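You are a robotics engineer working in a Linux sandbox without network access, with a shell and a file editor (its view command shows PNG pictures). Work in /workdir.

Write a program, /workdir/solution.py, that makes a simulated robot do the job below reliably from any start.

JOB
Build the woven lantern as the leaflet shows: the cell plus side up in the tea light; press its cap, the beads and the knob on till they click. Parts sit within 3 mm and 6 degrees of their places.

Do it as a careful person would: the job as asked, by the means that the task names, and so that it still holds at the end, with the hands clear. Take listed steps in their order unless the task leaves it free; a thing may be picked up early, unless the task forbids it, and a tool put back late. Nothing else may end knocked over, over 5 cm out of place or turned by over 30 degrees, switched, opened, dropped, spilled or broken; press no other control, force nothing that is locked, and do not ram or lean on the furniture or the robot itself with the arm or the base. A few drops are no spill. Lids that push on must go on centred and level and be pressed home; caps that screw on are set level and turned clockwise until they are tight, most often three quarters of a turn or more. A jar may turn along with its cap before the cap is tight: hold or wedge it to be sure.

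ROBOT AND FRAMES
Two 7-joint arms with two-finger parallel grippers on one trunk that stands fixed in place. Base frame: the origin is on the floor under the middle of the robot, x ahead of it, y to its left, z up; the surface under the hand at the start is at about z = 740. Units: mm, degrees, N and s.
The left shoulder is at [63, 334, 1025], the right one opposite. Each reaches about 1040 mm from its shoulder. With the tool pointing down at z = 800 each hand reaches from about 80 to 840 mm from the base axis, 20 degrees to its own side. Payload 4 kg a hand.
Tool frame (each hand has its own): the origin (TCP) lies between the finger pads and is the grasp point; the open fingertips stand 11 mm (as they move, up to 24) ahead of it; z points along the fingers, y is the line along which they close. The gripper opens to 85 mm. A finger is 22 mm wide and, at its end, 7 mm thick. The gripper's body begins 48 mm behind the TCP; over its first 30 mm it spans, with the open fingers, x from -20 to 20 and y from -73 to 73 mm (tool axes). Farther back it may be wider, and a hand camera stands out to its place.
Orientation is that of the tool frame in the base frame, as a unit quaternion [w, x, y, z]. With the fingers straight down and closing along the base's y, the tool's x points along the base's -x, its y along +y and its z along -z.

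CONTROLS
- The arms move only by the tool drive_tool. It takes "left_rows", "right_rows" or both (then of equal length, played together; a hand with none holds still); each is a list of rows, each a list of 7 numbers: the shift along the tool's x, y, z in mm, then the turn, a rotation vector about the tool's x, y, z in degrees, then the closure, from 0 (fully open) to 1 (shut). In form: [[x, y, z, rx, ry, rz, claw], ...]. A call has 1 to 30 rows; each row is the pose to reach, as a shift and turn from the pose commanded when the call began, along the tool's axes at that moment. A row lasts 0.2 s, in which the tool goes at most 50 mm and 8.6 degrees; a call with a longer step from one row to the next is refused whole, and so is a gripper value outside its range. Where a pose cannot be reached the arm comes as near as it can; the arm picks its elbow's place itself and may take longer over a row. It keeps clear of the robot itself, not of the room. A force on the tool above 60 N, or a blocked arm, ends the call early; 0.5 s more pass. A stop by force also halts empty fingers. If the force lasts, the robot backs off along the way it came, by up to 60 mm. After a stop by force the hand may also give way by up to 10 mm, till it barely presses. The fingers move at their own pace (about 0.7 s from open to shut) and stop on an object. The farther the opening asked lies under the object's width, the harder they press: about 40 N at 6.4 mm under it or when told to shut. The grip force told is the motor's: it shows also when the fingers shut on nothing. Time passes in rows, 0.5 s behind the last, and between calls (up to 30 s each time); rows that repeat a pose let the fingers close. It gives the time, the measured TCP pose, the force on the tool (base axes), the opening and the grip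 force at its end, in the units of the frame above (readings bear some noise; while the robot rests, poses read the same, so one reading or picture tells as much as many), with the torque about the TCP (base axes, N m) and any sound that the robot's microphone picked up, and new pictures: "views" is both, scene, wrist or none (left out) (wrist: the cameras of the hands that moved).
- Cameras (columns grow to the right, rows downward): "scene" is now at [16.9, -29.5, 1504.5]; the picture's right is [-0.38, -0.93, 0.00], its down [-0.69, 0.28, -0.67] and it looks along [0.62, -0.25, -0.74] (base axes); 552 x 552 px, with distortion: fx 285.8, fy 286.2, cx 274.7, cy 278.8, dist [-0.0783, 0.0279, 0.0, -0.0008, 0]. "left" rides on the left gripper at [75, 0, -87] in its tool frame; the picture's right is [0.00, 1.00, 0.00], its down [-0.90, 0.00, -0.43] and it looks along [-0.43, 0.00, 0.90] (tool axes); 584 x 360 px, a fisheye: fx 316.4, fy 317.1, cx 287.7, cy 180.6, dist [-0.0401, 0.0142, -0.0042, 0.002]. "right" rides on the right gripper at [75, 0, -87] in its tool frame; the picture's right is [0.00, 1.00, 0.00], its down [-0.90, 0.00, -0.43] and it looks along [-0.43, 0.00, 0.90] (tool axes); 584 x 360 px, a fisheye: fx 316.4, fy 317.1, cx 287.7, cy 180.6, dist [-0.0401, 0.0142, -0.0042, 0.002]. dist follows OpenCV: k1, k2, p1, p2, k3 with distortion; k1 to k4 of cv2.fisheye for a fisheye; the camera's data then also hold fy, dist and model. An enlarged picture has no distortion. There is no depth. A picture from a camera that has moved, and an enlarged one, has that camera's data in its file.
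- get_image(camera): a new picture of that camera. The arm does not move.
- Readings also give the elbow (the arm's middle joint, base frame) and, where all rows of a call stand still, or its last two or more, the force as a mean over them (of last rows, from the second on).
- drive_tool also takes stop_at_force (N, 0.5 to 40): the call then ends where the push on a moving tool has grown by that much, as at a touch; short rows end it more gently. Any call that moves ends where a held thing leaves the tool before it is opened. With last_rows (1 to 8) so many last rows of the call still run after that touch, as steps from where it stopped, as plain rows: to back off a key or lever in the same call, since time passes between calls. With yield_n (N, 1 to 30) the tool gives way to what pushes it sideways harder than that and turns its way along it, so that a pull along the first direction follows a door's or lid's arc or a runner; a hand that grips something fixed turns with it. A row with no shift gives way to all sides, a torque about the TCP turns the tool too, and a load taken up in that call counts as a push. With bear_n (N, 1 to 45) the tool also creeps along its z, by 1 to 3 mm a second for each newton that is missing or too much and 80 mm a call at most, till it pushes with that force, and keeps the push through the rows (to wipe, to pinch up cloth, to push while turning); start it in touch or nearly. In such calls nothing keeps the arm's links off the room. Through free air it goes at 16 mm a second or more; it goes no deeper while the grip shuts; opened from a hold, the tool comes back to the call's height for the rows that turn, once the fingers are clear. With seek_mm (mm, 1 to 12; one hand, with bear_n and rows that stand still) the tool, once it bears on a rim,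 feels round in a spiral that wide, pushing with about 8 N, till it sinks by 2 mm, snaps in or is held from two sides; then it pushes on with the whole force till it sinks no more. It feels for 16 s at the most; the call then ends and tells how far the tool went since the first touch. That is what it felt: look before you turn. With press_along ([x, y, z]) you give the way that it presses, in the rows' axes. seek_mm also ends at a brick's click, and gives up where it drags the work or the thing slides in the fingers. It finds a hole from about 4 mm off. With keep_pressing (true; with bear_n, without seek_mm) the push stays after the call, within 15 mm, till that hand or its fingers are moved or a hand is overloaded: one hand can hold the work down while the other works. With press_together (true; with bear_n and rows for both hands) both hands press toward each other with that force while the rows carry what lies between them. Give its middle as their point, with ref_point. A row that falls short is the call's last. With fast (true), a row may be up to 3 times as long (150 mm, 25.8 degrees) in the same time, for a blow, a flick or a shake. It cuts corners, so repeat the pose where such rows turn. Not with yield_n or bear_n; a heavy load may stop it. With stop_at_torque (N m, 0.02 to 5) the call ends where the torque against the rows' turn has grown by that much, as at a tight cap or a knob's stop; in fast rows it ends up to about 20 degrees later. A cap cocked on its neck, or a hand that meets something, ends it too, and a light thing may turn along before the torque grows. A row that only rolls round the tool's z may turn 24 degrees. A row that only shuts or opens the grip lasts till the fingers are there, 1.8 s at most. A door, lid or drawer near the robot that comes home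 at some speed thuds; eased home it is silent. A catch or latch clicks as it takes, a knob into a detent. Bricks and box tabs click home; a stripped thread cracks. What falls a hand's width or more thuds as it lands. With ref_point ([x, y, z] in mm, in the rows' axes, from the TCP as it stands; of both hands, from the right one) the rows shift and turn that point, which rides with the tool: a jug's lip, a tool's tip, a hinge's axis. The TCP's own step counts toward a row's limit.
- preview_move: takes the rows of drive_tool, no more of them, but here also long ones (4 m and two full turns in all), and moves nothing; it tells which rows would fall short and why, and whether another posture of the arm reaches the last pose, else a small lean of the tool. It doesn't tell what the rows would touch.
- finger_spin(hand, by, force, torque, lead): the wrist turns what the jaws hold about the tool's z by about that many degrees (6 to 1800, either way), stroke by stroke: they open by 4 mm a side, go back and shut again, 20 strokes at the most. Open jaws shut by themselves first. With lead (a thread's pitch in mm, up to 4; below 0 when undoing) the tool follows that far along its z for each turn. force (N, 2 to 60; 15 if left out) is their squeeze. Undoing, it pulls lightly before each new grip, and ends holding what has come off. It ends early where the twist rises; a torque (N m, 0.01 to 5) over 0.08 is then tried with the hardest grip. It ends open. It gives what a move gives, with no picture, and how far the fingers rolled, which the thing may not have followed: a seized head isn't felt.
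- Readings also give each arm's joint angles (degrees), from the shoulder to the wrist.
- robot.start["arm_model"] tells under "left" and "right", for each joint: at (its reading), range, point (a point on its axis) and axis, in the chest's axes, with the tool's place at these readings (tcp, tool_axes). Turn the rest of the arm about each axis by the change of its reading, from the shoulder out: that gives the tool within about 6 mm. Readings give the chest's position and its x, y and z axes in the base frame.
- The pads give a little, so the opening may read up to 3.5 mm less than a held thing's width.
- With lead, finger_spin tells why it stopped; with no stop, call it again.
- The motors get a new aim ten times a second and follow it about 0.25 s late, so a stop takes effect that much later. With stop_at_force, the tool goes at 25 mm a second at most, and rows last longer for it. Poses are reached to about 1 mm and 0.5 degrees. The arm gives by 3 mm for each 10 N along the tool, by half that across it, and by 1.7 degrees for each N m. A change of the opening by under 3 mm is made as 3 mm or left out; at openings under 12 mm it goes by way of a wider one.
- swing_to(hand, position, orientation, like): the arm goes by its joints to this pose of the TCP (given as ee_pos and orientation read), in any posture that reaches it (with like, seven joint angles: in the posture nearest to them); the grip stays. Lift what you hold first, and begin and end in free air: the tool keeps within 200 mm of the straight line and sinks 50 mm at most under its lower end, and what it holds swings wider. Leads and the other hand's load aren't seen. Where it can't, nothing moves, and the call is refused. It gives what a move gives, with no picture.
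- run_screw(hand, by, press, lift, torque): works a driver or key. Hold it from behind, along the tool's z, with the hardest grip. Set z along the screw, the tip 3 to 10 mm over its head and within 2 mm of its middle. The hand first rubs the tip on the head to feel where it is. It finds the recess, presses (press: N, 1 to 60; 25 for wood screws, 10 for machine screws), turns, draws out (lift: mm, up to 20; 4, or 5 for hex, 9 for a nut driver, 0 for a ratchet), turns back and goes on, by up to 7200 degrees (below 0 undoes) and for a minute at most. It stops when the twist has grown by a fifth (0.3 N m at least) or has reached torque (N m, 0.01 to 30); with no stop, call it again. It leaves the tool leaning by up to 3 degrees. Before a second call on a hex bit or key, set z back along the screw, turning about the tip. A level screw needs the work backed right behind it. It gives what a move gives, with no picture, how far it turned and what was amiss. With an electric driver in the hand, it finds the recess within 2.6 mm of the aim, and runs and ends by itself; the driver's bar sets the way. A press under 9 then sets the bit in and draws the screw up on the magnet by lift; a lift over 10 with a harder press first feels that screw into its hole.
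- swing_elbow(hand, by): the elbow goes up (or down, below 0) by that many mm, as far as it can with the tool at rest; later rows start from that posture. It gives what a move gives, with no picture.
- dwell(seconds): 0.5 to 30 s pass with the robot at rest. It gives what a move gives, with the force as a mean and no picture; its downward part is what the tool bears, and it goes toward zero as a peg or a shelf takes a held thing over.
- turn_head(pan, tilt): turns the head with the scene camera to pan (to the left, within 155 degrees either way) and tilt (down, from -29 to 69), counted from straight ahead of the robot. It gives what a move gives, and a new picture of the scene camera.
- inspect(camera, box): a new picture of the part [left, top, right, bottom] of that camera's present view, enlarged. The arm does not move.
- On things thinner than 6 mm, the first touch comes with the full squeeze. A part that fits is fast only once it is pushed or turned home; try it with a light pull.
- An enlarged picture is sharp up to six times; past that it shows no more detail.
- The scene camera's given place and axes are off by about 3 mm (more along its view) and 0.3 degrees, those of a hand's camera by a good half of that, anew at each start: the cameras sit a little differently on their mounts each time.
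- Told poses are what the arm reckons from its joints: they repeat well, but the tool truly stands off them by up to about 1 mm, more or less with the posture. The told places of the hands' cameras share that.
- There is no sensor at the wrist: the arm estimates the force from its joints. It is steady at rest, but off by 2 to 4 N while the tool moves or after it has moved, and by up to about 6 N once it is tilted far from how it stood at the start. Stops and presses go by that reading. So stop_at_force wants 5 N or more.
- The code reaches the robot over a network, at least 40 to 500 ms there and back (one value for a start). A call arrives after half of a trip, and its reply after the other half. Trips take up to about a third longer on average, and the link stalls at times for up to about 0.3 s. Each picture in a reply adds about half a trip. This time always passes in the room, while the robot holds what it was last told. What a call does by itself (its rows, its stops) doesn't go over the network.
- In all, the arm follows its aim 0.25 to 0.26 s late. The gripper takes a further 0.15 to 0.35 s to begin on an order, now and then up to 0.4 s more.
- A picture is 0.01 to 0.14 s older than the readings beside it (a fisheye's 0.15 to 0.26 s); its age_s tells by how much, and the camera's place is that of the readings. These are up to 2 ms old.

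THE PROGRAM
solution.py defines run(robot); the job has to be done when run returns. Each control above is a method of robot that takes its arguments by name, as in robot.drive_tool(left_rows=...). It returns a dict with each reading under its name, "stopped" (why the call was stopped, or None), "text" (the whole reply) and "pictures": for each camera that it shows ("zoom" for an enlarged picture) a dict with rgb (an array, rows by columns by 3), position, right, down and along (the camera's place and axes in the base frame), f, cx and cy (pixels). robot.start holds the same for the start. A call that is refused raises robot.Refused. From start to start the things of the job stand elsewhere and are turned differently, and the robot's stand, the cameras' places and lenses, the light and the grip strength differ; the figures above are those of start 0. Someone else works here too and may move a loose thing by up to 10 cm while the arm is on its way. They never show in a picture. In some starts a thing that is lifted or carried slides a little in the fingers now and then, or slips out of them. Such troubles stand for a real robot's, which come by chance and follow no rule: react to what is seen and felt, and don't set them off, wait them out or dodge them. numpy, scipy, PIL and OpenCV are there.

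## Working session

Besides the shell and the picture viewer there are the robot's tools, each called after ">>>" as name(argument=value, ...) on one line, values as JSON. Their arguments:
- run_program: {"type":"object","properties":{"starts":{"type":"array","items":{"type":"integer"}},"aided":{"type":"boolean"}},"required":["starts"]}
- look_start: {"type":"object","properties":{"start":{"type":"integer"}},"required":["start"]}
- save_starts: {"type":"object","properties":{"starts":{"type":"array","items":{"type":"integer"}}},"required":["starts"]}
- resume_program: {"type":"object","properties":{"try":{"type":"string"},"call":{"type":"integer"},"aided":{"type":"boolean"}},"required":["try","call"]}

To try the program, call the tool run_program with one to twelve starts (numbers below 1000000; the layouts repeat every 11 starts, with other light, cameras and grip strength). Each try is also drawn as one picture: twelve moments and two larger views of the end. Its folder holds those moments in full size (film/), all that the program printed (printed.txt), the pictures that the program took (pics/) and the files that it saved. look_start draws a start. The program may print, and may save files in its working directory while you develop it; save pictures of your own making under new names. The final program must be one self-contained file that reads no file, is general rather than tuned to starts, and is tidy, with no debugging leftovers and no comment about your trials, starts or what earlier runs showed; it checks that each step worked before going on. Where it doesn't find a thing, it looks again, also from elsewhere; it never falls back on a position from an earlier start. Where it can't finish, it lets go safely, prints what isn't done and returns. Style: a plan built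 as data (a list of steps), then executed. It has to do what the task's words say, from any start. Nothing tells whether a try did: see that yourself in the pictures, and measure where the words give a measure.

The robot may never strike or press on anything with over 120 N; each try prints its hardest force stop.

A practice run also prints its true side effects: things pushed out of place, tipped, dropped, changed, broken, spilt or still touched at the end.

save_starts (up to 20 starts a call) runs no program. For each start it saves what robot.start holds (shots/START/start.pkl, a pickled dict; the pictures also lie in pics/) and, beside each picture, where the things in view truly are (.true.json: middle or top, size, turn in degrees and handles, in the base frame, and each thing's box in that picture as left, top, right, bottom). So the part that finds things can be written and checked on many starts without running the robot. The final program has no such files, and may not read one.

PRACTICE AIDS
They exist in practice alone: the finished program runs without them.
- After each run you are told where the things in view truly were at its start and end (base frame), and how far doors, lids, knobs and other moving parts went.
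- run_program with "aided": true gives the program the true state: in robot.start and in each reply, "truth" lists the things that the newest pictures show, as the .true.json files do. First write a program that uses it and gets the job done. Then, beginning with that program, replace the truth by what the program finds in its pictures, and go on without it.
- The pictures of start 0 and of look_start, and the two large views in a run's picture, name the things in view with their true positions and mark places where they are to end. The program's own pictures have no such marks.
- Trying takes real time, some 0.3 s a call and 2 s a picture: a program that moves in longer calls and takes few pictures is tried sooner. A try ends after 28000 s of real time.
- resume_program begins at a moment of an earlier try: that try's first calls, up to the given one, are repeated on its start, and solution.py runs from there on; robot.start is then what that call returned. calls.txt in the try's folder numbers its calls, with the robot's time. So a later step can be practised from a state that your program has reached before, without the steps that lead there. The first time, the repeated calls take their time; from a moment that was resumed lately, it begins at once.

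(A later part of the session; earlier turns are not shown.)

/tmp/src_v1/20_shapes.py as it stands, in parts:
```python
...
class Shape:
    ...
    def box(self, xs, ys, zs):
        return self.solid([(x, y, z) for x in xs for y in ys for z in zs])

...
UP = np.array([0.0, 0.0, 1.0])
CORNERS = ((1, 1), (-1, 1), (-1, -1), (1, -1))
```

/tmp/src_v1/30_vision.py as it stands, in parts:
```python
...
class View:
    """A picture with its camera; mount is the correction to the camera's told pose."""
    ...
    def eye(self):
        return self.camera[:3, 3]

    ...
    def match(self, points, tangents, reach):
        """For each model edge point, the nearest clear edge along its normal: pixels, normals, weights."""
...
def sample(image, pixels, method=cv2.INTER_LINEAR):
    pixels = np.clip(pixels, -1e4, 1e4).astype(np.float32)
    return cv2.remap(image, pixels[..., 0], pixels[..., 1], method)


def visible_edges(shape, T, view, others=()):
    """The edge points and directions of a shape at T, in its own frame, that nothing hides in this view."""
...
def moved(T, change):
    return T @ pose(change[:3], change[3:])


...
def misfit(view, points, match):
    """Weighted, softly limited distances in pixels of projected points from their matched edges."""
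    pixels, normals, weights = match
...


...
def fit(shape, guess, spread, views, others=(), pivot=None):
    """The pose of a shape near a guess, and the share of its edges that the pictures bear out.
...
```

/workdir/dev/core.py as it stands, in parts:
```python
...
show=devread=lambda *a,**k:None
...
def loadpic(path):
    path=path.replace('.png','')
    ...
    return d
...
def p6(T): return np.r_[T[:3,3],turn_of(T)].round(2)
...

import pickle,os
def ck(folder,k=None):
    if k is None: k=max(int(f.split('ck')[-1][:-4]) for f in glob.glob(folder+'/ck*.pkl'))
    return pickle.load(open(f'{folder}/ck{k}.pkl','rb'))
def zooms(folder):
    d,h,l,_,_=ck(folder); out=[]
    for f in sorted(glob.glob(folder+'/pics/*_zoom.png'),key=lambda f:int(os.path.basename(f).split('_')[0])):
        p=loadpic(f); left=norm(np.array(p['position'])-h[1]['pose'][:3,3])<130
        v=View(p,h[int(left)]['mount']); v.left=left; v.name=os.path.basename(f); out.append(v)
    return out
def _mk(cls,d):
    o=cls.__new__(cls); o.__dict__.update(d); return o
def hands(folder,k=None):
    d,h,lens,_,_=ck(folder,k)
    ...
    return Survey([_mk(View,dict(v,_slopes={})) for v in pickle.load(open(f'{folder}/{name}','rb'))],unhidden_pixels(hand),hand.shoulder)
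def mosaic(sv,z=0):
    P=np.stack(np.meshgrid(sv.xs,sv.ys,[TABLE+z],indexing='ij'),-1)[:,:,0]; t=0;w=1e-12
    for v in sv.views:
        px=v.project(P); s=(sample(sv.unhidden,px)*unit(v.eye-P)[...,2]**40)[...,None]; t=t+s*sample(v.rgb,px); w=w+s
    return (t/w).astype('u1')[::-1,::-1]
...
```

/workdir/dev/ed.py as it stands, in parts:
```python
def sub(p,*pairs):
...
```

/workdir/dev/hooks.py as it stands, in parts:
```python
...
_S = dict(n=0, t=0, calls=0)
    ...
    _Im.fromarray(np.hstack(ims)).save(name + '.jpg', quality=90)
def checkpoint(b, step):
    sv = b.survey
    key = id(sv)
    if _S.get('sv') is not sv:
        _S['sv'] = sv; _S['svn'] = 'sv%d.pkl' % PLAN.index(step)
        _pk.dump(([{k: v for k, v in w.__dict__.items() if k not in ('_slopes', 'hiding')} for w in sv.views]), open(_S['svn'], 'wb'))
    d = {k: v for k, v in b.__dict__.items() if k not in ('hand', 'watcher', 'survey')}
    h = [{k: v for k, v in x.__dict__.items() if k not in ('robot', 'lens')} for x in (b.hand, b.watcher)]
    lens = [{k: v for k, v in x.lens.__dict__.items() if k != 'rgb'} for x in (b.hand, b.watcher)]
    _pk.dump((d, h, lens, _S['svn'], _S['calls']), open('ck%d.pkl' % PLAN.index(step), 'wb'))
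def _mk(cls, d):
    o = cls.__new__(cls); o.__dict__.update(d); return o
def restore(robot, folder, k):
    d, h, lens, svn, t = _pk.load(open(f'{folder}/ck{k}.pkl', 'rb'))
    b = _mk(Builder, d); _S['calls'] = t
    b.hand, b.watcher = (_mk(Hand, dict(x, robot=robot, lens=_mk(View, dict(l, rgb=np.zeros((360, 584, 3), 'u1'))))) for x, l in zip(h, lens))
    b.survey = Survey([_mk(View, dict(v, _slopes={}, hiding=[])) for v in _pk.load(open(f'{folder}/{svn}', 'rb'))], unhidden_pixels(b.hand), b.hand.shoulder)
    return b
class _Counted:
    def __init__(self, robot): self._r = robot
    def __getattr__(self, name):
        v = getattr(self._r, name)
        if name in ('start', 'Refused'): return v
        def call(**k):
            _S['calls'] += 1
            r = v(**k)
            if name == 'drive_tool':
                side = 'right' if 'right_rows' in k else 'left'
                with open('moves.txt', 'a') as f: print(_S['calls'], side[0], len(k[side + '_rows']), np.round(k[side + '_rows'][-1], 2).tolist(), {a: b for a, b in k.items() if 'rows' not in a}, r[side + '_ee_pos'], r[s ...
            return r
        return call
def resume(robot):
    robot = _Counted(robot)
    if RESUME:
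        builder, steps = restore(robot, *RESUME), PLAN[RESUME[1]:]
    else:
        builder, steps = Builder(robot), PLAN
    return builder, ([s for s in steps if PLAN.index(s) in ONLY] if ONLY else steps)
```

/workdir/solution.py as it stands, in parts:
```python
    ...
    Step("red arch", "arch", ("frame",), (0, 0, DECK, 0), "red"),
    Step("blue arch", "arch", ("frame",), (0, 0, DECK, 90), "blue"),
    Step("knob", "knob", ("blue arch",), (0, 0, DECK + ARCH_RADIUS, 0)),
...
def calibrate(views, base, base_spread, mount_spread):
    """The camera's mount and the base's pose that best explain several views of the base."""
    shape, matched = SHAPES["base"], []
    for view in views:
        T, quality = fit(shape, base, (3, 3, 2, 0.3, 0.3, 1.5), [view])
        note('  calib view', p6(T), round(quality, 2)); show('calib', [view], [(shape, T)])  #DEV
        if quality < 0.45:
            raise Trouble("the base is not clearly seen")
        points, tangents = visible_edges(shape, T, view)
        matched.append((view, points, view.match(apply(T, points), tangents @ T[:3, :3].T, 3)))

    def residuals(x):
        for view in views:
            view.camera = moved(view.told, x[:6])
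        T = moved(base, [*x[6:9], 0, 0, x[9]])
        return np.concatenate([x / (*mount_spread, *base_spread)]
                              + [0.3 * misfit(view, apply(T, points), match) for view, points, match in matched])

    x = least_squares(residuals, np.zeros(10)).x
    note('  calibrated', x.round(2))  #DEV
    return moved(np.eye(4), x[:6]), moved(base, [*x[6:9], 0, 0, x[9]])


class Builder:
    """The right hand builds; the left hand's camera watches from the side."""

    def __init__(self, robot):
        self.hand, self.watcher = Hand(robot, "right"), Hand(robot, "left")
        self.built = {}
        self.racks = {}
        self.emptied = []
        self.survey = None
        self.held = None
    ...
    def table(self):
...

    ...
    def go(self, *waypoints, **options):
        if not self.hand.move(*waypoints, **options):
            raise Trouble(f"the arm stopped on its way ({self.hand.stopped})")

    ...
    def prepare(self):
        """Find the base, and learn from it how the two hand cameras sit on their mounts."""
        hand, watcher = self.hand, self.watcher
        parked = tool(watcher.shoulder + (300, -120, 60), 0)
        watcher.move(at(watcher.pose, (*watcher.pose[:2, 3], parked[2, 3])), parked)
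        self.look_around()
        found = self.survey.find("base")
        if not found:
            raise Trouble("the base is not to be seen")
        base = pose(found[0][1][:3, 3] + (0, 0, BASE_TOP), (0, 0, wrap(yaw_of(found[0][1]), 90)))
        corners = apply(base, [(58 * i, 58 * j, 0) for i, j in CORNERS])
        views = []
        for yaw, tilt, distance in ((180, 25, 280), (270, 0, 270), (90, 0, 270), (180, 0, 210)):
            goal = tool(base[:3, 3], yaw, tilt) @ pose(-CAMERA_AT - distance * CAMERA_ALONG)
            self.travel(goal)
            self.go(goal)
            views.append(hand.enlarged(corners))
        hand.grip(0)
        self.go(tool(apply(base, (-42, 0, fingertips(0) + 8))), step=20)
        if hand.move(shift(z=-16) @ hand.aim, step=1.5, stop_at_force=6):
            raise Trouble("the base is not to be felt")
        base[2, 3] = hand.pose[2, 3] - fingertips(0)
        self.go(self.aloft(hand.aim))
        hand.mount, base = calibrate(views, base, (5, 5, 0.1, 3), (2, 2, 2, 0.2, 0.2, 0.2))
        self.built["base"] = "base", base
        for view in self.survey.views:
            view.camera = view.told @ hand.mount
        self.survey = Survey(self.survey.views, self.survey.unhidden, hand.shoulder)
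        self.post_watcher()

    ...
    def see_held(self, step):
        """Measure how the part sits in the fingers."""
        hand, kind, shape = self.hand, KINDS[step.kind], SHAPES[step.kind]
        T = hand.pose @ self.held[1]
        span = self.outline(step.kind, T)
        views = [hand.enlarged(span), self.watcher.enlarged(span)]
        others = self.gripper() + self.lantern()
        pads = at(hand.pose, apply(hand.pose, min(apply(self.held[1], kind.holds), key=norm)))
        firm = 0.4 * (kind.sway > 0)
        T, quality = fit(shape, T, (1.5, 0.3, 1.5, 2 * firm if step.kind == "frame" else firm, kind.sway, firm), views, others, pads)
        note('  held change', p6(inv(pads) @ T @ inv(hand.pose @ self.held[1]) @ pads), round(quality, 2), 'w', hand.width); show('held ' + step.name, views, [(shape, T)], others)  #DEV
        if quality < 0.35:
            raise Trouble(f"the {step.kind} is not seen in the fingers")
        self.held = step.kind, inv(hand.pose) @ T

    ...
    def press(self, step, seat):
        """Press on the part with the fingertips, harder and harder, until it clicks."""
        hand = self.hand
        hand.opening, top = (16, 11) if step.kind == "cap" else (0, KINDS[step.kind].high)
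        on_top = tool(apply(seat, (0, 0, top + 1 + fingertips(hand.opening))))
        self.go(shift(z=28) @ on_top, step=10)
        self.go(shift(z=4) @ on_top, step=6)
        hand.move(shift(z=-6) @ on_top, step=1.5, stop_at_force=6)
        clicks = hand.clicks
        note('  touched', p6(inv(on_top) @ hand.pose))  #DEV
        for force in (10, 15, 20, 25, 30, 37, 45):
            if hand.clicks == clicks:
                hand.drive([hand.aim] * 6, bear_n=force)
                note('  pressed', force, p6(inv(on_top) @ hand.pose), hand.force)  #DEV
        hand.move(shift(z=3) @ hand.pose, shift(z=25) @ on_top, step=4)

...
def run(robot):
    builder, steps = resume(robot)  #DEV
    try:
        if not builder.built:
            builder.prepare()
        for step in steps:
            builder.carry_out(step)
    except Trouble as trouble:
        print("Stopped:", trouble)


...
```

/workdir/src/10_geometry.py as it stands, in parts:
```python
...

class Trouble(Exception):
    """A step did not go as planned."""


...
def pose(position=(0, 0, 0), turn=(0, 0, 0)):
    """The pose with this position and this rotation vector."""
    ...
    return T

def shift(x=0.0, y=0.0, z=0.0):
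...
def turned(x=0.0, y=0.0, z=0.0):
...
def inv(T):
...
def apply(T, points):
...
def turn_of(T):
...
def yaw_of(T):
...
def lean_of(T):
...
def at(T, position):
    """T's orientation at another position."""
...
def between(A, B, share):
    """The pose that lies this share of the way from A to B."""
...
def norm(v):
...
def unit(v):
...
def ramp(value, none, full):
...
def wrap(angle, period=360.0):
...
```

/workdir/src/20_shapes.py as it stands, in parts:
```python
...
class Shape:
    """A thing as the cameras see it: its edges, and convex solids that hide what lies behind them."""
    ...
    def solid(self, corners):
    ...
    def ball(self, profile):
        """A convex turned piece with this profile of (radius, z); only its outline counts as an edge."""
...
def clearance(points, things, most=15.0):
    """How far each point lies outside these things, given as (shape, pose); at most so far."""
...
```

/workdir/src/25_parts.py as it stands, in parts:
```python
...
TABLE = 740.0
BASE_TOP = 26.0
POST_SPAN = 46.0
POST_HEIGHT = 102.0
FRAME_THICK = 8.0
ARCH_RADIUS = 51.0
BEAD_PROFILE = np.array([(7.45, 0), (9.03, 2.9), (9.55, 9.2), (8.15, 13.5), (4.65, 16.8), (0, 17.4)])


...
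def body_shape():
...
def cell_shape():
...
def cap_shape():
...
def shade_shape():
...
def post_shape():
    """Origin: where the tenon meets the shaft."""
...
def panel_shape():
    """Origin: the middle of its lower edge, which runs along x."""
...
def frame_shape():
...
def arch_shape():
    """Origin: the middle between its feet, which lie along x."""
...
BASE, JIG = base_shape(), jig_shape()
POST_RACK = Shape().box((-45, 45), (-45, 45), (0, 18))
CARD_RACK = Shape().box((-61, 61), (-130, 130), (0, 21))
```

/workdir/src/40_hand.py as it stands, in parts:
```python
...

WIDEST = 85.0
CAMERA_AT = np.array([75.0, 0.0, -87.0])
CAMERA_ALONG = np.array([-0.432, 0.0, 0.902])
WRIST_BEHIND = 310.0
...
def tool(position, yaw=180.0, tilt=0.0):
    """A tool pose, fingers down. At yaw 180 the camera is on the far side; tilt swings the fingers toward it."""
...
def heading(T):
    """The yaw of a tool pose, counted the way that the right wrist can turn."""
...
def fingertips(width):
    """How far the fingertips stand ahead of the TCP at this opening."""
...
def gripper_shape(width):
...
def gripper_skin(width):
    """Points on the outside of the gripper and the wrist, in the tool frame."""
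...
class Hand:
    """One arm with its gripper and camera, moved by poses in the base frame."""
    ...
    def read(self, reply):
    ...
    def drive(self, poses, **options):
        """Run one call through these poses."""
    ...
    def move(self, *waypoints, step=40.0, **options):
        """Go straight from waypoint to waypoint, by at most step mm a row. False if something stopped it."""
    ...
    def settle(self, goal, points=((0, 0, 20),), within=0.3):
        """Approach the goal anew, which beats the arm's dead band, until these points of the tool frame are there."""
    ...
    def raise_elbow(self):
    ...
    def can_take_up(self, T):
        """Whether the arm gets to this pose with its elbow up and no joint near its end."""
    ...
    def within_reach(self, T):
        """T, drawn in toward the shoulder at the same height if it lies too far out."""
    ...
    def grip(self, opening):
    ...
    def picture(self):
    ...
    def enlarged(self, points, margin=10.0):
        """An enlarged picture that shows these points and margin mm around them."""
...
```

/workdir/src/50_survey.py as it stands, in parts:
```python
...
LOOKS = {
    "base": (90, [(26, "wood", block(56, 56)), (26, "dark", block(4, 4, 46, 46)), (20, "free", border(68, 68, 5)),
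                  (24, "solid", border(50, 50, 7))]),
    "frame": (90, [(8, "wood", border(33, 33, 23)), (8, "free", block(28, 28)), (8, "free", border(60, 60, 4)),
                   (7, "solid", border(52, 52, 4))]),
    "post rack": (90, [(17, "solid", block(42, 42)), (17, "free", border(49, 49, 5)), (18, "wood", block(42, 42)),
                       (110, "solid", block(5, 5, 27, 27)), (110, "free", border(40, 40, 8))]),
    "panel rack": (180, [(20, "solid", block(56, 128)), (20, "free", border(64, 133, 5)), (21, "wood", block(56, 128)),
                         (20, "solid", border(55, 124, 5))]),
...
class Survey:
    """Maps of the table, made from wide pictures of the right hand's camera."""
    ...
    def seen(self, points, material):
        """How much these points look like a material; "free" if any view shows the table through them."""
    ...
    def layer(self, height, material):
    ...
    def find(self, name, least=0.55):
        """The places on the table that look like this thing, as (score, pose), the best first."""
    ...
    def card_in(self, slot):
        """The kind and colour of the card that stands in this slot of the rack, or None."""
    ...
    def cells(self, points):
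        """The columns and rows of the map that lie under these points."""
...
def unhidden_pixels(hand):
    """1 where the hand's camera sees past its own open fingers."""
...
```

```bash
cd /workdir && cat > src/60_kinds.py <<'E'

# ---------------------------------------------------------------- the kinds of parts, and the plan

@dataclass(frozen=True, eq=False)
class Kind:
    """How a kind of part is handled. Lengths are in the part's own frame."""
    name: str
    shape: Shape
    width: float            # between the pads
    grips: tuple            # where the pads may meet it: point, line of closing, awkwardness
    depth: float            # how far the fingertips reach past that point
    entry: float            # from its first touch to its seat
    period: float = 0.0     # the turn after which it looks the same; 0 if it is round
    feet: tuple = ((0, 0, 0),)  # the points that have to meet their places
    drop: float = 0.0       # how far above its seat the fingers have to stop
    lift: float = 8.0       # straight up, to get it free
    crown: float = 0.0      # the height at which it is pressed till it clicks, if it is

    @property
    def is_ball(self):
        return bool(self.shape.balls)


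def round_grips(z):
    return tuple(((0, 0, z), axis, 0) for axis in ring(24)[:12])


X, Y = (1, 0, 0), (0, 1, 0)
TEA_LIGHT = Kind("tea light", body_shape(), 38, round_grips(6), 3, 7, drop=4)
CELL = Kind("cell", cell_shape(), 24.5, round_grips(3.5), 2, 3.7, drop=2.2)
CAP = Kind("cap", cap_shape(), 38.8, round_grips(7), 5, 5, drop=1.5, crown=11)
SHADE = Kind("shade", shade_shape(), 56.6, round_grips(56), 12, 7)
POST = Kind("post", post_shape(), 14, (((0, 0, 88), X, 0), ((0, 0, 88), Y, 0)), 12, 12, 90, ((0, 0, -12),), lift=18)
PANEL = Kind("panel", panel_shape(), 2.4, tuple(((x, 0, 91), Y, abs(x) / 10) for x in (0, -10, 10)), 9, POST_HEIGHT,
             180, ((-42, 0, 0), (42, 0, 0)), lift=21)
FRAME = Kind("frame", frame_shape(), 27,
             tuple((44.5 * out + aside * np.cross(UP, out) + 5 * UP, out, abs(aside) / 2)
                   for out in ring(4) for aside in (0, -14, 14)),
             3.5, 18, 90, tuple((POST_SPAN * i, POST_SPAN * j, 0) for i, j in CORNERS))
BEAD = Kind("bead", Shape().ball(BEAD_PROFILE), 18.8, round_grips(8.5), 6, 10, drop=1.5, crown=17.4)
ARCH = Kind("arch", arch_shape(), 3, (((0, 0, 44), Y, 0), ((-19, 0, 41), Y, 1), ((19, 0, 41), Y, 1)), 9, 7, 180,
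            ((-44, 0, -7), (44, 0, -7)), lift=21)
KNOB = Kind("knob", Shape().ball(1.31 * BEAD_PROFILE), 24.8, round_grips(11), 7.5, 9, drop=1.5, crown=22.8)


@dataclass(eq=False)
class Part:
    kind: Kind
    pose: np.ndarray
    colour: str = ""

    @property
    def thing(self):
        return self.kind.shape, self.pose

    @property
    def corners(self):
        return apply(self.pose, self.kind.shape.corners)

    def moved_to(self, T):
        return Part(self.kind, T, self.colour)


@dataclass(frozen=True)
class Step:
    name: str
    kind: Kind
    place: tuple            # x, y, z and turn, from the middle of the base's top
    on: tuple = ()          # the parts that take it, if the base doesn't
    colour: str = ""


def post_name(i, j):
    return f"{'far' if i > 0 else 'near'} {'left' if j > 0 else 'right'} post"


DECK = POST_HEIGHT + FRAME_THICK
POST_ORDER = ((1, -1), (-1, -1), (1, 1), (-1, 1))
PLAN = [
    Step("tea light", TEA_LIGHT, (0, 0, 0, 0)),
    Step("cell", CELL, (0, 0, 10.3, 0), ("tea light",)),
    Step("cap", CAP, (0, 0, 9, 0), ("tea light",)),
    Step("shade", SHADE, (0, 0, 0, 0)),
    *[Step(post_name(i, j), POST, (POST_SPAN * i, POST_SPAN * j, 0, 0)) for i, j in POST_ORDER],
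    Step("far panel", PANEL, (POST_SPAN, 0, 0, 90), (post_name(1, 1), post_name(1, -1)), "red"),
    Step("right panel", PANEL, (0, -POST_SPAN, 0, 0), (post_name(1, -1), post_name(-1, -1)), "blue"),
    Step("left panel", PANEL, (0, POST_SPAN, 0, 0), (post_name(1, 1), post_name(-1, 1)), "blue"),
    Step("near panel", PANEL, (-POST_SPAN, 0, 0, 90), (post_name(-1, 1), post_name(-1, -1)), "red"),
    Step("frame", FRAME, (0, 0, POST_HEIGHT, 0), tuple(post_name(i, j) for i, j in CORNERS)),
    *[Step("bead on the " + post_name(i, j), BEAD, (POST_SPAN * i, POST_SPAN * j, DECK, 0), ("frame",))
      for i, j in POST_ORDER],
    Step("red arch", ARCH, (0, 0, DECK, 0), ("frame",), "red"),
    Step("blue arch", ARCH, (0, 0, DECK, 90), ("frame",), "blue"),
    Step("knob", KNOB, (0, 0, DECK + ARCH_RADIUS, 0), ("blue arch",)),
]
STEPS = {step.name: step for step in PLAN}

E
cat > src/65_bench.py <<'E'

# ---------------------------------------------------------------- what stands where

class Bench:
    """What is known of the table: its fixtures, the parts in the racks and the lantern so far."""

    def __init__(self, survey, base):
        self.survey, self.base = survey, base
        self.table = base[2, 3] - BASE_TOP
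        self.built, self.stock, self.passed_over = {}, [], []
        self.fixtures = [(JIG, base), *self.find_bounds()]
        posts, cards = self.find_rack("post rack", POST_RACK), self.find_rack("card rack", CARD_RACK)
        self.stock += [Part(POST, posts @ shift(27 * i, 27 * j, 18)) for i, j in CORNERS]
        for slot in (cards @ shift(y=46 * (k - 2.5)) for k in range(6)):
            if card := survey.card_in(slot):
                kind, height = (PANEL, 5) if card[0] == "panel" else (ARCH, 12)
                self.stock.append(Part(kind, slot @ shift(z=height), card[1]))

    def find_rack(self, name, shape):
        found = self.survey.find(name, 0.7)
        if not found:
            raise Trouble(f"the {name} is not to be seen")
        T = shift(z=self.table - TABLE) @ found[0][1]
        self.fixtures.append((shape, T))
        return T

    def find_bounds(self):
        """The wall at the table's right end and the leaflet that leans behind the kit."""
        survey, (x, y) = self.survey, self.base[:2, 3]
        bare = survey.layer(0, "table")
        wall = survey.ys[(bare.mean(axis=0) < 0.25) & (survey.ys < y)].max(initial=survey.ys[0])
        foot = survey.xs[(bare[:, np.abs(survey.ys - y) < 150].mean(axis=1) < 0.15)
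                         & (survey.xs > x)].min(initial=survey.xs[-1])
        leaflet = [(foot + back, side, z) for side in (-1000, 1000) for back, z in ((0, 0), (400, 0), (180, 400))]
        return [(Shape().box((0, 1200), (wall - 400, wall), (0, 900)), shift(z=self.table)),
                (Shape().solid(leaflet), shift(z=self.table))]

    def lantern(self, but=()):
        return [(BASE, self.base)] + [part.thing for name, part in self.built.items() if name not in but]

    def obstacles(self, but=None):
        return self.fixtures + self.lantern() + [part.thing for part in self.stock if part is not but]

    def shift_lantern(self, change):
        self.base = change @ self.base
        for part in self.built.values():
            part.pose = change @ part.pose

    def candidates(self, step, near):
        """The parts that may serve this step, the likeliest first."""
        parts = [part for part in self.stock if (part.kind, part.colour) == (step.kind, step.colour)]
        parts.sort(key=lambda part: norm(part.pose[:3, 3] - near))
        if step.kind.name in LOOKS:
            raised = shift(z=self.table - TABLE + (PEDESTAL if step.kind is CELL else 0))
            parts += [Part(step.kind, raised @ T) for _, T in self.survey.find(step.kind.name, 0.68)
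                      if clearance(apply(T, [(0, 0, 5)]), self.fixtures)[0] > 3]
        return [part for part in parts
                if all(kind is not step.kind or norm(part.pose[:2, 3] - spot) > 10 for kind, spot in self.passed_over)]

    def clutter(self, but):
        """A map of how high unknown and loose things stand, apart from this part."""
        known = np.zeros_like(self.survey.heights)
        for shape, T in self.fixtures + [but.thing]:
            outline = self.survey.cells(apply(T, shape.corners)).round().astype(np.int32)
            cv2.fillConvexPoly(known, cv2.convexHull(outline), 1)
        return self.survey.heights * (1 - cv2.dilate(known, np.ones((7, 7))))

    def seat(self, step):
        """Where the part belongs, going by how the parts that take it really stand."""
        meant = self.base @ pose(step.place[:3], (0, 0, step.place[3]))
        takers = [self.built[name] for name in step.on]
        if len(takers) == 1:
            on, height = takers[0].pose, step.place[2] - STEPS[step.on[0]].place[2]
            turn = turned(z=wrap(yaw_of(on) - yaw_of(self.base), 90) * (takers[0].kind is FRAME))
            middle = apply(on, (0, 0, height + step.kind.entry)) - step.kind.entry * UP
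            return at(turn @ self.base, middle) @ pose((*step.place[:2], 0), (0, 0, step.place[3]))
        if takers:
            tops = np.array([apply(post.pose, (0, 0, step.place[2] + step.kind.entry)) for post in takers])
            holes = apply(self.base, POST_SPAN * np.sign(apply(inv(self.base), tops)))
            a, b = ((points - points.mean(axis=0))[:, :2] @ (1, 1j) for points in (holes, tops))
            turn = turned(z=np.degrees(np.angle(np.sum(b * a.conj()))))
            return at(turn @ meant, (*tops.mean(axis=0)[:2], meant[2, 3]))
        return meant


def alike(kind, T):
    """The poses in which the part looks as it does at T."""
    return [T @ turned(z=turn) for turn in np.arange(0, 360, kind.period or 15)]


def nearest_alike(kind, T, wanted):
    return min(alike(kind, T), key=lambda U: norm(turn_of(inv(U) @ wanted)))


# ---------------------------------------------------------------- choosing a hold

def holds(part):
    """Every way to hold the part, as (awkwardness, tool pose), the easiest first."""
    kind, floor, found = part.kind, part.corners[:, 2].min(), []
    for (point, axis, awkwardness), way in product(kind.grips, (1, -1)):
        T, y = pose(apply(part.pose, point)), way * part.pose[:3, :3] @ axis
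        if abs(y[2]) > 0.9:
            continue
        z = unit(y[2] * y - UP)
        T[:3, :3] = np.column_stack([np.cross(y, z), y, z])
        room = T[2, 3] - floor - 1.4
        for tilt in range(-65, 66, 5):
            sin, cos = abs(np.sin(np.radians(tilt))) + 1e-9, np.cos(np.radians(tilt))
            inset = min(11, room / 2 / sin)
            depth = min(kind.depth, (room - inset * sin) / cos)
            hold = T @ turned(y=tilt) @ shift(np.sign(tilt) * (11 - inset), 0, depth - fingertips(kind.width))
            wanted = 15 if kind is POST else 0
            found.append((awkwardness + abs(tilt - wanted) / 3 + abs(heading(hold) - 175) / 60, hold))
    return sorted(found, key=lambda option: option[0])


def crowding(hold, opening, things, margin):
    """What it costs that the gripper comes so near these things; infinite if it would touch one."""
    skin = gripper_skin(opening)
    room = clearance(apply(hold, skin), things) - margin * np.where(skin[:, 2] < -16, 2.5, 1)
    return np.inf if room.min() < 0 else 12 * ramp(room.min(), 8, 0) ** 2


def choose_seat(hand, bench, step, in_hand):
    """Of the like-looking ways that the held part can sit, the handiest, as (cost, pose)."""
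    kind, best = step.kind, (np.inf, None)
    seats = [(abs(heading(T @ inv(in_hand)) - 175) / 60, T) for T in alike(kind, bench.seat(step))]
    for cost, seat in sorted(seats, key=lambda option: option[0]):
        hold = shift(z=kind.drop + 1) @ seat @ inv(in_hand)
        if cost < best[0] and hand.can_take_up(hold) and hand.can_take_up(shift(z=kind.entry + 15) @ hold):
            cost += crowding(hold, kind.width + RELEASE, bench.obstacles(), 0)
            best = min(best, (cost, seat), key=lambda option: option[0])
            if not kind.period and cost < np.inf:
                break
    return best


def choose_hold(hand, bench, part, later, known_as=None):
    """The hold that keeps clearest of the part's neighbours; later tells what its pose in the fingers will cost."""
    opening, obstacles, clutter = part.kind.width + PLAY, bench.obstacles(known_as or part), bench.clutter(part)
    spreads = [(cv2.dilate(clutter, cv2.getStructuringElement(cv2.MORPH_ELLIPSE, (n, n))), weight)
               for n, weight in ((1, 1.0), (5, 0.2), (11, 0.05))]
    best = np.inf, None
    for cost, hold in holds(part):
        if cost > best[0] - 3:
            break
        if not (hand.can_take_up(hold) and hand.can_take_up(shift(z=part.kind.lift) @ hold)):
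            continue
        points = apply(hold, gripper_skin(opening))
        if points[:, 2].min() < bench.table + 0.5:
            continue
        for heights, weight in spreads:
            under = sample(heights, bench.survey.cells(points)[None], cv2.INTER_NEAREST)[0]
            cost += weight * np.sum((under > 0) & (under > points[:, 2] - bench.table))
        if cost < best[0]:
            cost += crowding(hold, opening, obstacles, 2.0)
        if cost < best[0]:
            best = min(best, (cost + later(inv(hold) @ part.pose), hold), key=lambda option: option[0])
    if best[1] is not None:  #DEV
        note('  hold', p6(part.pose), 'yaw %.0f tilt %.0f cost %.1f' % (heading(best[1]), np.degrees(np.arcsin(best[1][2, 0])), best[0]), apply(inv(part.pose) @ best[1], (0, 0, 15)).round())  #DEV
    return best[1]

E
cat > src/70_builder.py <<'E'

# ---------------------------------------------------------------- building

def calibrate(views, base):
    """The camera's mount and the base's pose that best explain several views of the base."""
    matched = []
    for view in views:
        T, quality = fit(BASE, base, (3, 3, 2, 0.3, 0.3, 1.5), [view])
        note('  calib view', p6(T), round(quality, 2))  #DEV
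        if quality < 0.45:
            raise Trouble("the base is not clearly seen")
        points, tangents = visible_edges(BASE, T, view)
        matched.append((view, points, view.match(apply(T, points), tangents @ T[:3, :3].T, 3)))

    def residuals(x):
        for view in views:
            view.camera = moved(view.told, x[:6])
        T = moved(base, [*x[6:9], 0, 0, x[9]])
        return np.concatenate([x / (2, 2, 2, 0.2, 0.2, 0.2, 5, 5, 0.1, 3)]
                              + [0.3 * misfit(view, apply(T, points), match) for view, points, match in matched])

    x = least_squares(residuals, np.zeros(10)).x
    note('  calibrated', x.round(2))  #DEV
    return moved(np.eye(4), x[:6]), moved(base, [*x[6:9], 0, 0, x[9]])


# Where a part is aimed, along the tool's x and y, if it doesn't go in at once.
NUDGES = ((0, 0), (0, 0), (0, 0.5), (0, -0.5), (0.8, 0), (-0.8, 0), (0, 1), (0, -1), (1.2, 0.5), (-1.2, -0.5))


class Builder:
    """The right hand builds; the left hand's camera watches from the side."""

    def __init__(self, robot):
        self.hand, self.watcher = Hand(robot, "right"), Hand(robot, "left")
        self.bench = None
        self.held = None
        self.watching = None

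    # ---- getting about

    @property
    def load(self):
        """The held part, in the base frame."""
        return self.held.moved_to(self.hand.pose @ self.held.pose)

    def gripper(self):
        return [(gripper_shape(self.hand.width), self.hand.pose)]

    def feel(self, *waypoints, **options):
        """Move; False if a touch ended the move."""
        arrived = self.hand.move(*waypoints, **options)
        if self.held and self.hand.width < self.held.kind.width / 2:
            raise Trouble(f"the {self.held.kind.name} has slipped out of the fingers")
        return arrived

    def go(self, *waypoints, **options):
        if not self.feel(*waypoints, **options):
            raise Trouble(f"the arm stopped on its way ({self.hand.stopped})")

    def aloft(self, T):
        """T, raised until the gripper and its load pass over everything on the table."""
        parts = [*self.bench.built.values(), *self.bench.stock] if self.bench else []
        top = max([part.corners[:, 2].max() for part in parts], default=TABLE + 145)
        lowest = apply(T, gripper_shape(self.hand.opening).corners)[:, 2].min()
        if self.held:
            lowest = min(lowest, apply(T, self.held.corners)[:, 2].min())
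        return self.hand.within_reach(shift(z=max(0, top + 22 - lowest)) @ T)

    def travel(self, goal):
        """Up, across with the wrist turning the way that its joint allows, and down to the goal."""
        start, end = self.aloft(self.hand.aim), self.aloft(goal)
        turn = heading(end) - heading(start)
        way = [at(turned(z=share * turn) @ between(start, turned(z=-turn) @ end, share),
                  between(start, end, share)[:3, 3]) for share in (1 / 3, 2 / 3)]
        self.go(start, *map(self.aloft, way), end)
        self.hand.raise_elbow()
        self.go(goal, step=25)

    def watch(self, wanted):
        """Bring the left hand's camera to bear on the lantern, or take it out of the way."""
        watcher = self.watcher
        if wanted and not self.watching:
            middle = apply(self.bench.base, (0, 0, 100))
            yaw = np.degrees(np.arctan2(*(middle - watcher.shoulder)[1::-1])) - 3
            watcher.move(tool(middle, yaw, -42) @ pose(-CAMERA_AT - 620 * CAMERA_ALONG))
        elif not wanted and self.watching is not False:
            parked = tool(watcher.shoulder + (300, -120, 60), 0)
            watcher.move(at(watcher.pose, (*watcher.pose[:2, 3], parked[2, 3])), parked)
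        self.watching = wanted

    # ---- looking

    def look_around(self):
        """Survey the table from above; each time from slightly different places."""
        hand, views = self.hand, []
        self.watch(False)
        offset = np.array([*RANDOM.uniform(0, 30, 2), 0])
        spots = [(x, y) for k, y in enumerate((190, -70, -320)) for x in (320, 490, 680)[::1 if k % 2 == 0 else -1]]
        self.go(self.aloft(hand.aim))
        hand.opening = WIDEST
        for x, y in spots:
            place = (hand.shoulder[0] + x, hand.shoulder[1] + y, TABLE + 290) + offset
            goal = hand.within_reach(tool(place, 180, min(20, (x - 320) / 10)))
            self.go(goal) if views else self.travel(goal)
            views.append(hand.picture())
        survey = Survey(views, unhidden_pixels(hand), hand.shoulder)
        if self.bench:
            self.bench.survey, self.bench.passed_over = survey, []
        return survey

    def prepare(self):
        """Find the base, learn from it how the hand's camera sits on its mount, and take stock of the table."""
        hand, survey = self.hand, self.look_around()
        found = survey.find("base", 0.75)
        if not found:
            raise Trouble("the base is not to be seen")
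        base = pose(found[0][1][:3, 3] + (0, 0, BASE_TOP), (0, 0, wrap(yaw_of(found[0][1]), 90)))
        hand.opening = 0
        self.travel(tool(apply(base, (-42, 0, fingertips(0) + 8))))
        if self.feel(shift(z=-16) @ hand.aim, step=1.5, stop_at_force=6):
            raise Trouble("the base is not to be felt")
        base[2, 3] = hand.pose[2, 3] - fingertips(0)
        self.go(shift(z=30) @ hand.aim, step=10)
        hand.opening, views = WIDEST, []
        for yaw, tilt, distance in ((180, 0, 210), (270, 0, 270), (90, 0, 270), (180, 25, 280)):
            self.travel(tool(base[:3, 3], yaw, tilt) @ pose(-CAMERA_AT - distance * CAMERA_ALONG))
            views.append(hand.enlarged(apply(base, BASE.corners)))
        hand.mount, base = calibrate(views, base)
        for view in survey.views:
            view.camera = view.told @ hand.mount
        self.bench = Bench(Survey(survey.views, survey.unhidden, hand.shoulder), base)

    def both_views(self, points):
        self.watch(True)
        return [self.hand.enlarged(points), self.watcher.enlarged(points)]

    # ---- taking a part

    def fetch(self, step):
        """Get a part for this step into the fingers, looking again if none is where it was last seen."""
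        bench = self.bench
        for looked in range(3):
            for part in bench.candidates(step, self.hand.shoulder)[:3]:
                bench.passed_over.append((part.kind, part.pose[:2, 3]))
                if self.take(part, lambda in_hand: choose_seat(self.hand, bench, step, in_hand)[0]):
                    return
            if looked < 2:
                self.look_around()
        raise Trouble(f"no {step.kind.name} was found")

    def look_closely(self, part, above):
        """The part as the hand's camera sees it from above its hold, or None if it isn't there."""
        hand, kind, views = self.hand, part.kind, []
        racked = kind.name not in LOOKS
        stations = [above]
        if racked:
            stations.insert(0, pose(45 * unit((hand.shoulder - above[:3, 3]) * (1, 1, 0)) + 30 * UP) @ above)
        for station in map(hand.within_reach, stations):
            self.go(station, step=25) if views else self.travel(station)
            views.append(hand.enlarged(part.corners))
        others = self.gripper() + self.bench.obstacles(but=part)
        spread = (2.5, 2.5, 0.5, 0.5 * racked, 0.3 * racked, 1.5 if kind.period else 0)
        T, quality = fit(kind.shape, part.pose, spread, views, others)
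        note('  look', p6(T), round(quality, 2)); show('look ' + kind.name, views, [(kind.shape, T)], others)  #DEV
        return part.moved_to(T) if quality > 0.5 else None

    def take(self, seen, later):
        """Look closely at the part, grip it and lift it. False if it isn't there or can't be had."""
        hand, kind = self.hand, seen.kind
        hold = choose_hold(hand, self.bench, seen, later)
        if hold is None:
            return False
        if self.watching and norm(hold[:2, 3] - self.watcher.pose[:2, 3]) < 230:
            self.watch(False)
        hand.opening = kind.width + PLAY
        rise = seen.corners[:, 2].max() - apply(hold, gripper_shape(hand.opening).corners)[:, 2].min()
        part = self.look_closely(seen, shift(z=rise + 18) @ hold)
        if part is None:
            return False
        hold = part.pose @ inv(seen.pose) @ hold
        self.go(hand.within_reach(shift(z=rise + 5) @ hold), step=10)
        self.go(hold, step=4, stop_at_force=8)
        hand.settle(hold, within=0.6)
        hand.grip(kind.width - 2 if kind is SHADE else 0)
        note('  gripped', hand.width, hand.force)  #DEV
        if not max(kind.width - 4.5, kind.width / 2) < hand.width < kind.width + 2:
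            hand.grip(kind.width + PLAY)
            return False
        in_hand = inv(hand.pose) @ part.pose
        self.held = part.moved_to(shift(y=-gripped_point(kind, in_hand)[1]) @ in_hand)
        self.bench.stock = [other for other in self.bench.stock if other is not seen]
        self.origin = part
        self.go(shift(z=kind.lift) @ hand.aim, step=7)
        return True

    # ---- fitting a part

    def see_lantern(self, views, others):
        """Follow any shift of the lantern, and bring the side camera into agreement with the hand's."""
        bench = self.bench
        shape, was = bench.built["frame"].thing if "frame" in bench.built else (BASE, bench.base)
        others = others + [thing for thing in bench.lantern() if thing[0] is not shape]
        T, quality = fit(shape, was, (0.8, 0.8, 0, 0, 0, 0.4), views[:1], others)
        if quality > 0.5:
            bench.shift_lantern(T @ inv(was))
            aside, agreed = fit(shape, T, (2, 2, 2, 0, 0, 0), views[1:], others)
            note('  lantern', p6(inv(was) @ T)[[0, 1, 5]], round(quality, 2), p6(inv(T) @ aside)[:3], round(agreed, 2))  #DEV
            if agreed > 0.5:
                views[1].camera = T @ inv(aside) @ views[1].camera
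                self.watcher.mount = inv(views[1].told) @ views[1].camera

    def line_up(self, step):
        """Measure how the part sits in the fingers, and how the parts stand that are to take it."""
        hand, bench, kind = self.hand, self.bench, step.kind
        ground = bench.built["frame"].corners if "frame" in bench.built else apply(bench.base, BASE.corners)
        views = self.both_views(np.vstack([self.load.corners, ground]))
        self.see_lantern(views, self.gripper() + [self.load.thing])
        for name in set(step.on) - {"frame"}:
            taker = bench.built[name]
            spread = (0.5, 0.5, 0, 0, 0, 0) if taker.kind is TEA_LIGHT else (0.1, 0.1, 0, 0.3, 0.3, 0.3)
            T, quality = fit(*taker.thing, spread, views, self.gripper() + [self.load.thing] + bench.lantern([name]))
            if quality > 0.5:
                taker.pose = T
        others = self.gripper() + bench.lantern()
        pads = at(hand.pose, apply(hand.pose, gripped_point(kind, self.held.pose)))
        firm = 0 if kind.is_ball else 0.8 if kind is FRAME else 0.4
        T, quality = max((fit(*self.load.thing, (slide, 0.3, slide, firm, slide * (firm > 0), firm), views, others, pads)
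                          for slide in (1.5, 5)), key=lambda found: found[1])
        note('  held change', p6(inv(pads) @ T @ inv(self.load.pose) @ pads), round(quality, 2), 'w', hand.width); show('held ' + step.name, views, [(kind.shape, T)], others)  #DEV
        if quality < 0.4:
            raise Trouble(f"the {kind.name} is not seen in the fingers")
        self.held.pose = inv(hand.pose) @ T

    def insert(self, seat, entry):
        """Lower the part by feel; True if it got down to its seat."""
        kind = self.held.kind

        def height():
            return self.load.pose[2, 3] - seat[2, 3]

        clear = self.feel(shift(z=-8) @ self.hand.aim, step=1.5, stop_at_force=6)
        for force in (7, 10):
            if (clear or height() < entry - 2.5) and height() > kind.drop + 0.4 * (force - 6):
                clear = self.feel(shift(z=kind.drop - height() - 4) @ self.hand.aim, step=4 if height() > 30 else 2,
                                  stop_at_force=force)
        note('  down', p6(inv(seat) @ self.load.pose), self.hand.force)  #DEV
        return height() < min(kind.drop + 2, entry - 0.7)

    def put(self, step):
        """Carry the held part to its seat, work it in and let go."""
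        hand, kind = self.hand, step.kind
        entry = 2 * kind.entry if step.name == "blue arch" else kind.entry
        hover = 46 if kind is SHADE else entry + 13
        seat = choose_seat(hand, self.bench, step, self.held.pose)[1]
        if seat is None:
            raise Trouble(f"the {kind.name} can't be fitted as it is held")

        def over(height):
            return shift(z=height) @ seat @ inv(self.held.pose)

        self.travel(over(hover))
        for nudge in NUDGES:
            self.line_up(step)
            seat = nearest_alike(kind, self.bench.seat(step), seat)
            start = pose(hand.aim[:3, :2] @ nudge * (1, 1, 0)) @ over(entry + 2)
            self.go(over(hover), start, step=6)
            hand.settle(start, apply(self.held.pose, kind.feet), 0.3 if kind.period else 0.45)
            if self.insert(seat, entry):
                return self.let_go()
            self.go(over(hover), step=6)
        raise Trouble(f"the {kind.name} doesn't go into its seat")

    def let_go(self):
        hand, part = self.hand, self.load
        if hand.force[2] > 5:
            hand.move(shift(z=hand.force[2] / 3) @ hand.aim)
        self.held = None
        hand.grip(part.kind.width + RELEASE)
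        rise = part.corners[:, 2].max() - apply(hand.pose, gripper_shape(hand.opening).corners)[:, 2].min()
        self.go(shift(z=rise + 15) @ hand.aim, step=10)

    def press(self, step):
        """Press on the part with the fingertips, harder and harder, until it clicks."""
        hand, seat = self.hand, self.bench.seat(step)
        hand.opening = 16 if step.kind is CAP else 0
        on_top = tool(apply(seat, (0, 0, step.kind.crown + 1 + fingertips(hand.opening))))
        self.go(shift(z=36) @ on_top, step=10)
        self.go(shift(z=5) @ on_top, step=6)
        clicks = hand.clicks
        self.feel(shift(z=-6) @ on_top, step=1.5, stop_at_force=6)
        proud = hand.pose[2, 3] - on_top[2, 3]
        note('  touched', round(proud, 2))  #DEV
        for force in (12, 18, 24, 30, 37, 45, 45):
            if hand.clicks == clicks and abs(proud) < 2.5:
                hand.drive([hand.aim] * 6, bear_n=force)
                note('  pressed', force, round(hand.pose[2, 3] - on_top[2, 3], 2))  #DEV
        self.go(shift(z=3) @ hand.pose, shift(z=36) @ on_top, step=5)

    def check(self, step):
        """The part as it sits near its seat, or None if it isn't seen there."""
        kind, bench = step.kind, self.bench
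        part = Part(kind, bench.seat(step), step.colour)
        views, others = self.both_views(part.corners), self.gripper() + bench.lantern()
        lean = 0 if kind.is_ball else 0.6
        T, quality = fit(*part.thing, (0.6, 0.6, 1.2, lean, lean, 1 if kind.period else 0), views, others)
        note('  seated', p6(inv(part.pose) @ T), round(quality, 2)); show('seated ' + step.name, views, [(kind.shape, T)], others)  #DEV
        if quality > 0.45 and norm(T[:3, 3] - part.pose[:3, 3]) < 2.4 and lean_of(T) < 4:
            return part.moved_to(T)
        return None

    def attempt(self, step):
        if not self.held:
            self.fetch(step)
        clicks = self.hand.clicks
        self.put(step)
        if step.kind.crown and self.hand.clicks == clicks:
            self.press(step)
            if self.hand.clicks == clicks:
                raise Trouble(f"the {step.kind.name} has not clicked")
        part = self.check(step)
        if part is None:
            raise Trouble(f"the {step.kind.name} doesn't sit right")
        self.bench.built[step.name] = part

    def carry_out(self, step):
        note('STEP', step.name); checkpoint(self, step)  #DEV
        for _ in range(3):
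            try:
                return self.attempt(step)
            except Trouble as trouble:
                print(f"{step.name}: {trouble}")
                note('TROUBLE', trouble)  #DEV
                if self.held and self.hand.width < self.held.kind.width / 2:
                    self.held = None
                    self.bench.stock.append(self.origin)
                    self.look_around()
                elif "found" in str(trouble) or not self.held:
                    break
        raise Trouble(f"the {step.name} could not be fitted")


def run(robot):
    builder, steps = resume(robot)  #DEV
    try:
        if not builder.bench:
            builder.prepare()
        for step in steps:
            builder.carry_out(step)
    except Trouble as trouble:
        print("Stopped:", trouble)
E
python3 - <<'E'
exec(open('dev/ed.py').read())
sub('src/25_parts.py',"ARCH_RADIUS = 51.0\n","ARCH_RADIUS = 51.0\nPEDESTAL = 14.0\n")
sub('src/40_hand.py',"WIDEST = 85.0\n","WIDEST = 85.0\nPLAY, RELEASE = 13.0, 10.0     # how much wider than a part the fingers open, to take it and to let it go\n")
sub('src/50_survey.py','"panel rack"','"card rack"')
sub('src/10_geometry.py',"\n\nclass Trouble","\nRANDOM = np.random.default_rng(0)\n\n\nclass Trouble")
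sub('dev/hooks.py',("def checkpoint(","class _Counted"),'''def _mk(cls, d):
    o = cls.__new__(cls); o.__dict__.update(d); return o
class _P(_pk.Pickler):
    def persistent_id(self, o):
        if isinstance(o, (Kind, Shape, type)):
            for k, v in globals().items():
                if v is o and (not isinstance(o, type) or o.__module__ == Kind.__module__): return ('g', k)
        if type(o).__name__ == '_Counted': return ('robot',)
        if isinstance(o, View): return ('view', {k: v for k, v in o.__dict__.items() if k != '_slopes'})
        if isinstance(o, Survey):
            if not hasattr(o, '_name'):
                o._name = 'sv%d.pkl' % _S['calls']
            if not _os.path.exists(o._name):
                with open(o._name, 'wb') as f: _P(f).dump((o.views, o.unhidden, (o.xs[0] - 160, o.ys[0] + 580)))
            return ('survey', o._name)
class _U(_pk.Unpickler):
    def persistent_load(self, p):
        if p[0] == 'g': return globals()[p[1]]
        if p[0] == 'robot': return _S.get('robot')
        if p[0] == 'view': return _mk(View, dict(p[1], _slopes={}))
        return Survey(*_U(open(_S['folder'] + '/' + p[1], 'rb')).load())
def checkpoint(b, step):
    name = step if isinstance(step, str) else 'ck%d' % PLAN.index(step)
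    with open(name + '.pkl', 'wb') as f: _P(f).dump((b, _S['calls']))
def restore(robot, folder, k):
    _S['robot'], _S['folder'] = robot, folder
    b, _S['calls'] = _U(open(f'{folder}/{k if isinstance(k, str) else "ck%d" % k}.pkl', 'rb')).load()
    return b
''')
s=open('dev/core.py').read()
s=s[:s.index('import pickle,os')]+'''import pickle,os
exec(open('/workdir/dev/hooks.py').read())
note=lambda *a:print(*a)
def ck(folder,k=None):
    if k is None: k=max(int(f.split('ck')[-1][:-4]) for f in glob.glob(folder+'/ck*.pkl'))
    return restore(None,folder,k)
def pics(folder,what='zoom'):
    b=ck(folder); out=[]
    for f in sorted(glob.glob(folder+f'/pics/*_{what}.png'),key=lambda f:int(os.path.basename(f).split('_')[0])):
        p=loadpic(f); left=p['position'][1]>0 and p['along'][2]>-.6
        v=View(p,(b.watcher if left else b.hand).mount); v.left=left; v.name=os.path.basename(f); out.append(v)
    return out
'''+s[s.index('def mosaic'):]
open('dev/core.py','w').write(s)
E
dev/build.sh dev/hooks.py
```

```text
(no output)
```

>>> run_program(starts=[2])

```text
start 2: the program crashed; ended at 89 s after 46 calls; force stops 0; side effects: ln cup is still touched; picture: runs/015_start2/film.png
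truly, at the start (base frame, mm): tea light body middle [484.0, -157.0, 747.0], turned 40.0 degrees; coin cell middle [520.0, -227.0, 756.0], turned -90.0 degrees; paper shade middle [426.0, -375.0, 775.0], turned 24.0 degrees; grooved post middle [718.0, -141.0, 812.0], turned -90.0 degrees; grooved post middle [772.0, -141.0, 812.0], turned -90.0 degrees; grooved post middle [718.0, -195.0, 812.0], turned -90.0 degrees; grooved post middle [772.0, -195.0, 812.0], turned -90.0 degrees; red woven panel middle [616.0, -627.0, 795.0], turned -90.0 degrees; blue woven panel middle [662.0, -628.0, 795.0], turned -90.0 degrees; red woven panel middle [754.0, -627.0, 795.0], turned -90.0 degrees; blue woven panel middle [708.0, -627.0, 795.0], turned -90.0 degrees; top frame middle [777.0, -398.0, 744.0], turned -87.0 degrees; red card arch middle [525.0, -627.0, 774.0], turned -90.0 degrees; blue card arch middle [571.0, -627.0, 778.0], turned -90.0 degrees; flame cap middle [642.0, -211.0, 755.0], turned 73.0 degrees; gold bead middle [466.0, -277.0, 749.0], turned -25.0 degrees
truly, at the end (base frame, mm): tea light body middle [484.0, -156.0, 747.0], turned 40.0 degrees; coin cell middle [520.0, -227.0, 756.0], turned -90.0 degrees; paper shade middle [426.0, -375.0, 775.0], turned 24.0 degrees; grooved post middle [718.0, -141.0, 812.0], turned -90.0 degrees; grooved post middle [772.0, -141.0, 812.0], turned -90.0 degrees; grooved post middle [718.0, -195.0, 812.0], turned -90.0 degrees; grooved post middle [772.0, -195.0, 812.0], turned -90.0 degrees; red woven panel middle [616.0, -627.0, 795.0], turned -90.0 degrees; blue woven panel middle [662.0, -628.0, 795.0], turned -90.0 degrees; red woven panel middle [754.0, -627.0, 795.0], turned -90.0 degrees; blue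 woven panel middle [708.0, -627.0, 795.0], turned -90.0 degrees; top frame middle [777.0, -398.0, 744.0], turned -87.0 degrees; red card arch middle [525.0, -627.0, 774.0], turned -90.0 degrees; blue card arch middle [571.0, -627.0, 778.0], turned -90.0 degrees; flame cap middle [642.0, -211.0, 755.0], turned 73.0 degrees; gold bead middle [466.0, -277.0, 749.0], turned -25.0 degrees
Traceback (most recent call last):
  File "solution.py", line 1412, in run
    builder.carry_out(step)
    ~~~~~~~~~~~~~~~~~^^^^^^
  File "solution.py", line 1393, in carry_out
    return self.attempt(step)
           ~~~~~~~~~~~~^^^^^^
  File "solution.py", line 1377, in attempt
    self.fetch(step)
    ~~~~~~~~~~^^^^^^
  File "solution.py", line 1209, in fetch
    if self.take(part, lambda in_hand: choose_seat(self.hand, bench, step, in_hand)[0]):
       ~~~~~~~~~^^^^^^^^^^^^^^^^^^^^^^^^^^^^^^^^^^^^^^^^^^^^^^^^^^^^^^^^^^^^^^^^^^^^^^^
  File "solution.py", line 1254, in take
    self.held = part.moved_to(shift(y=-gripped_point(kind, in_hand)[1]) @ in_hand)
                                       ^^^^^^^^^^^^^
NameError: name 'gripped_point' is not defined. Did you mean: 'gripper_skin'?
```

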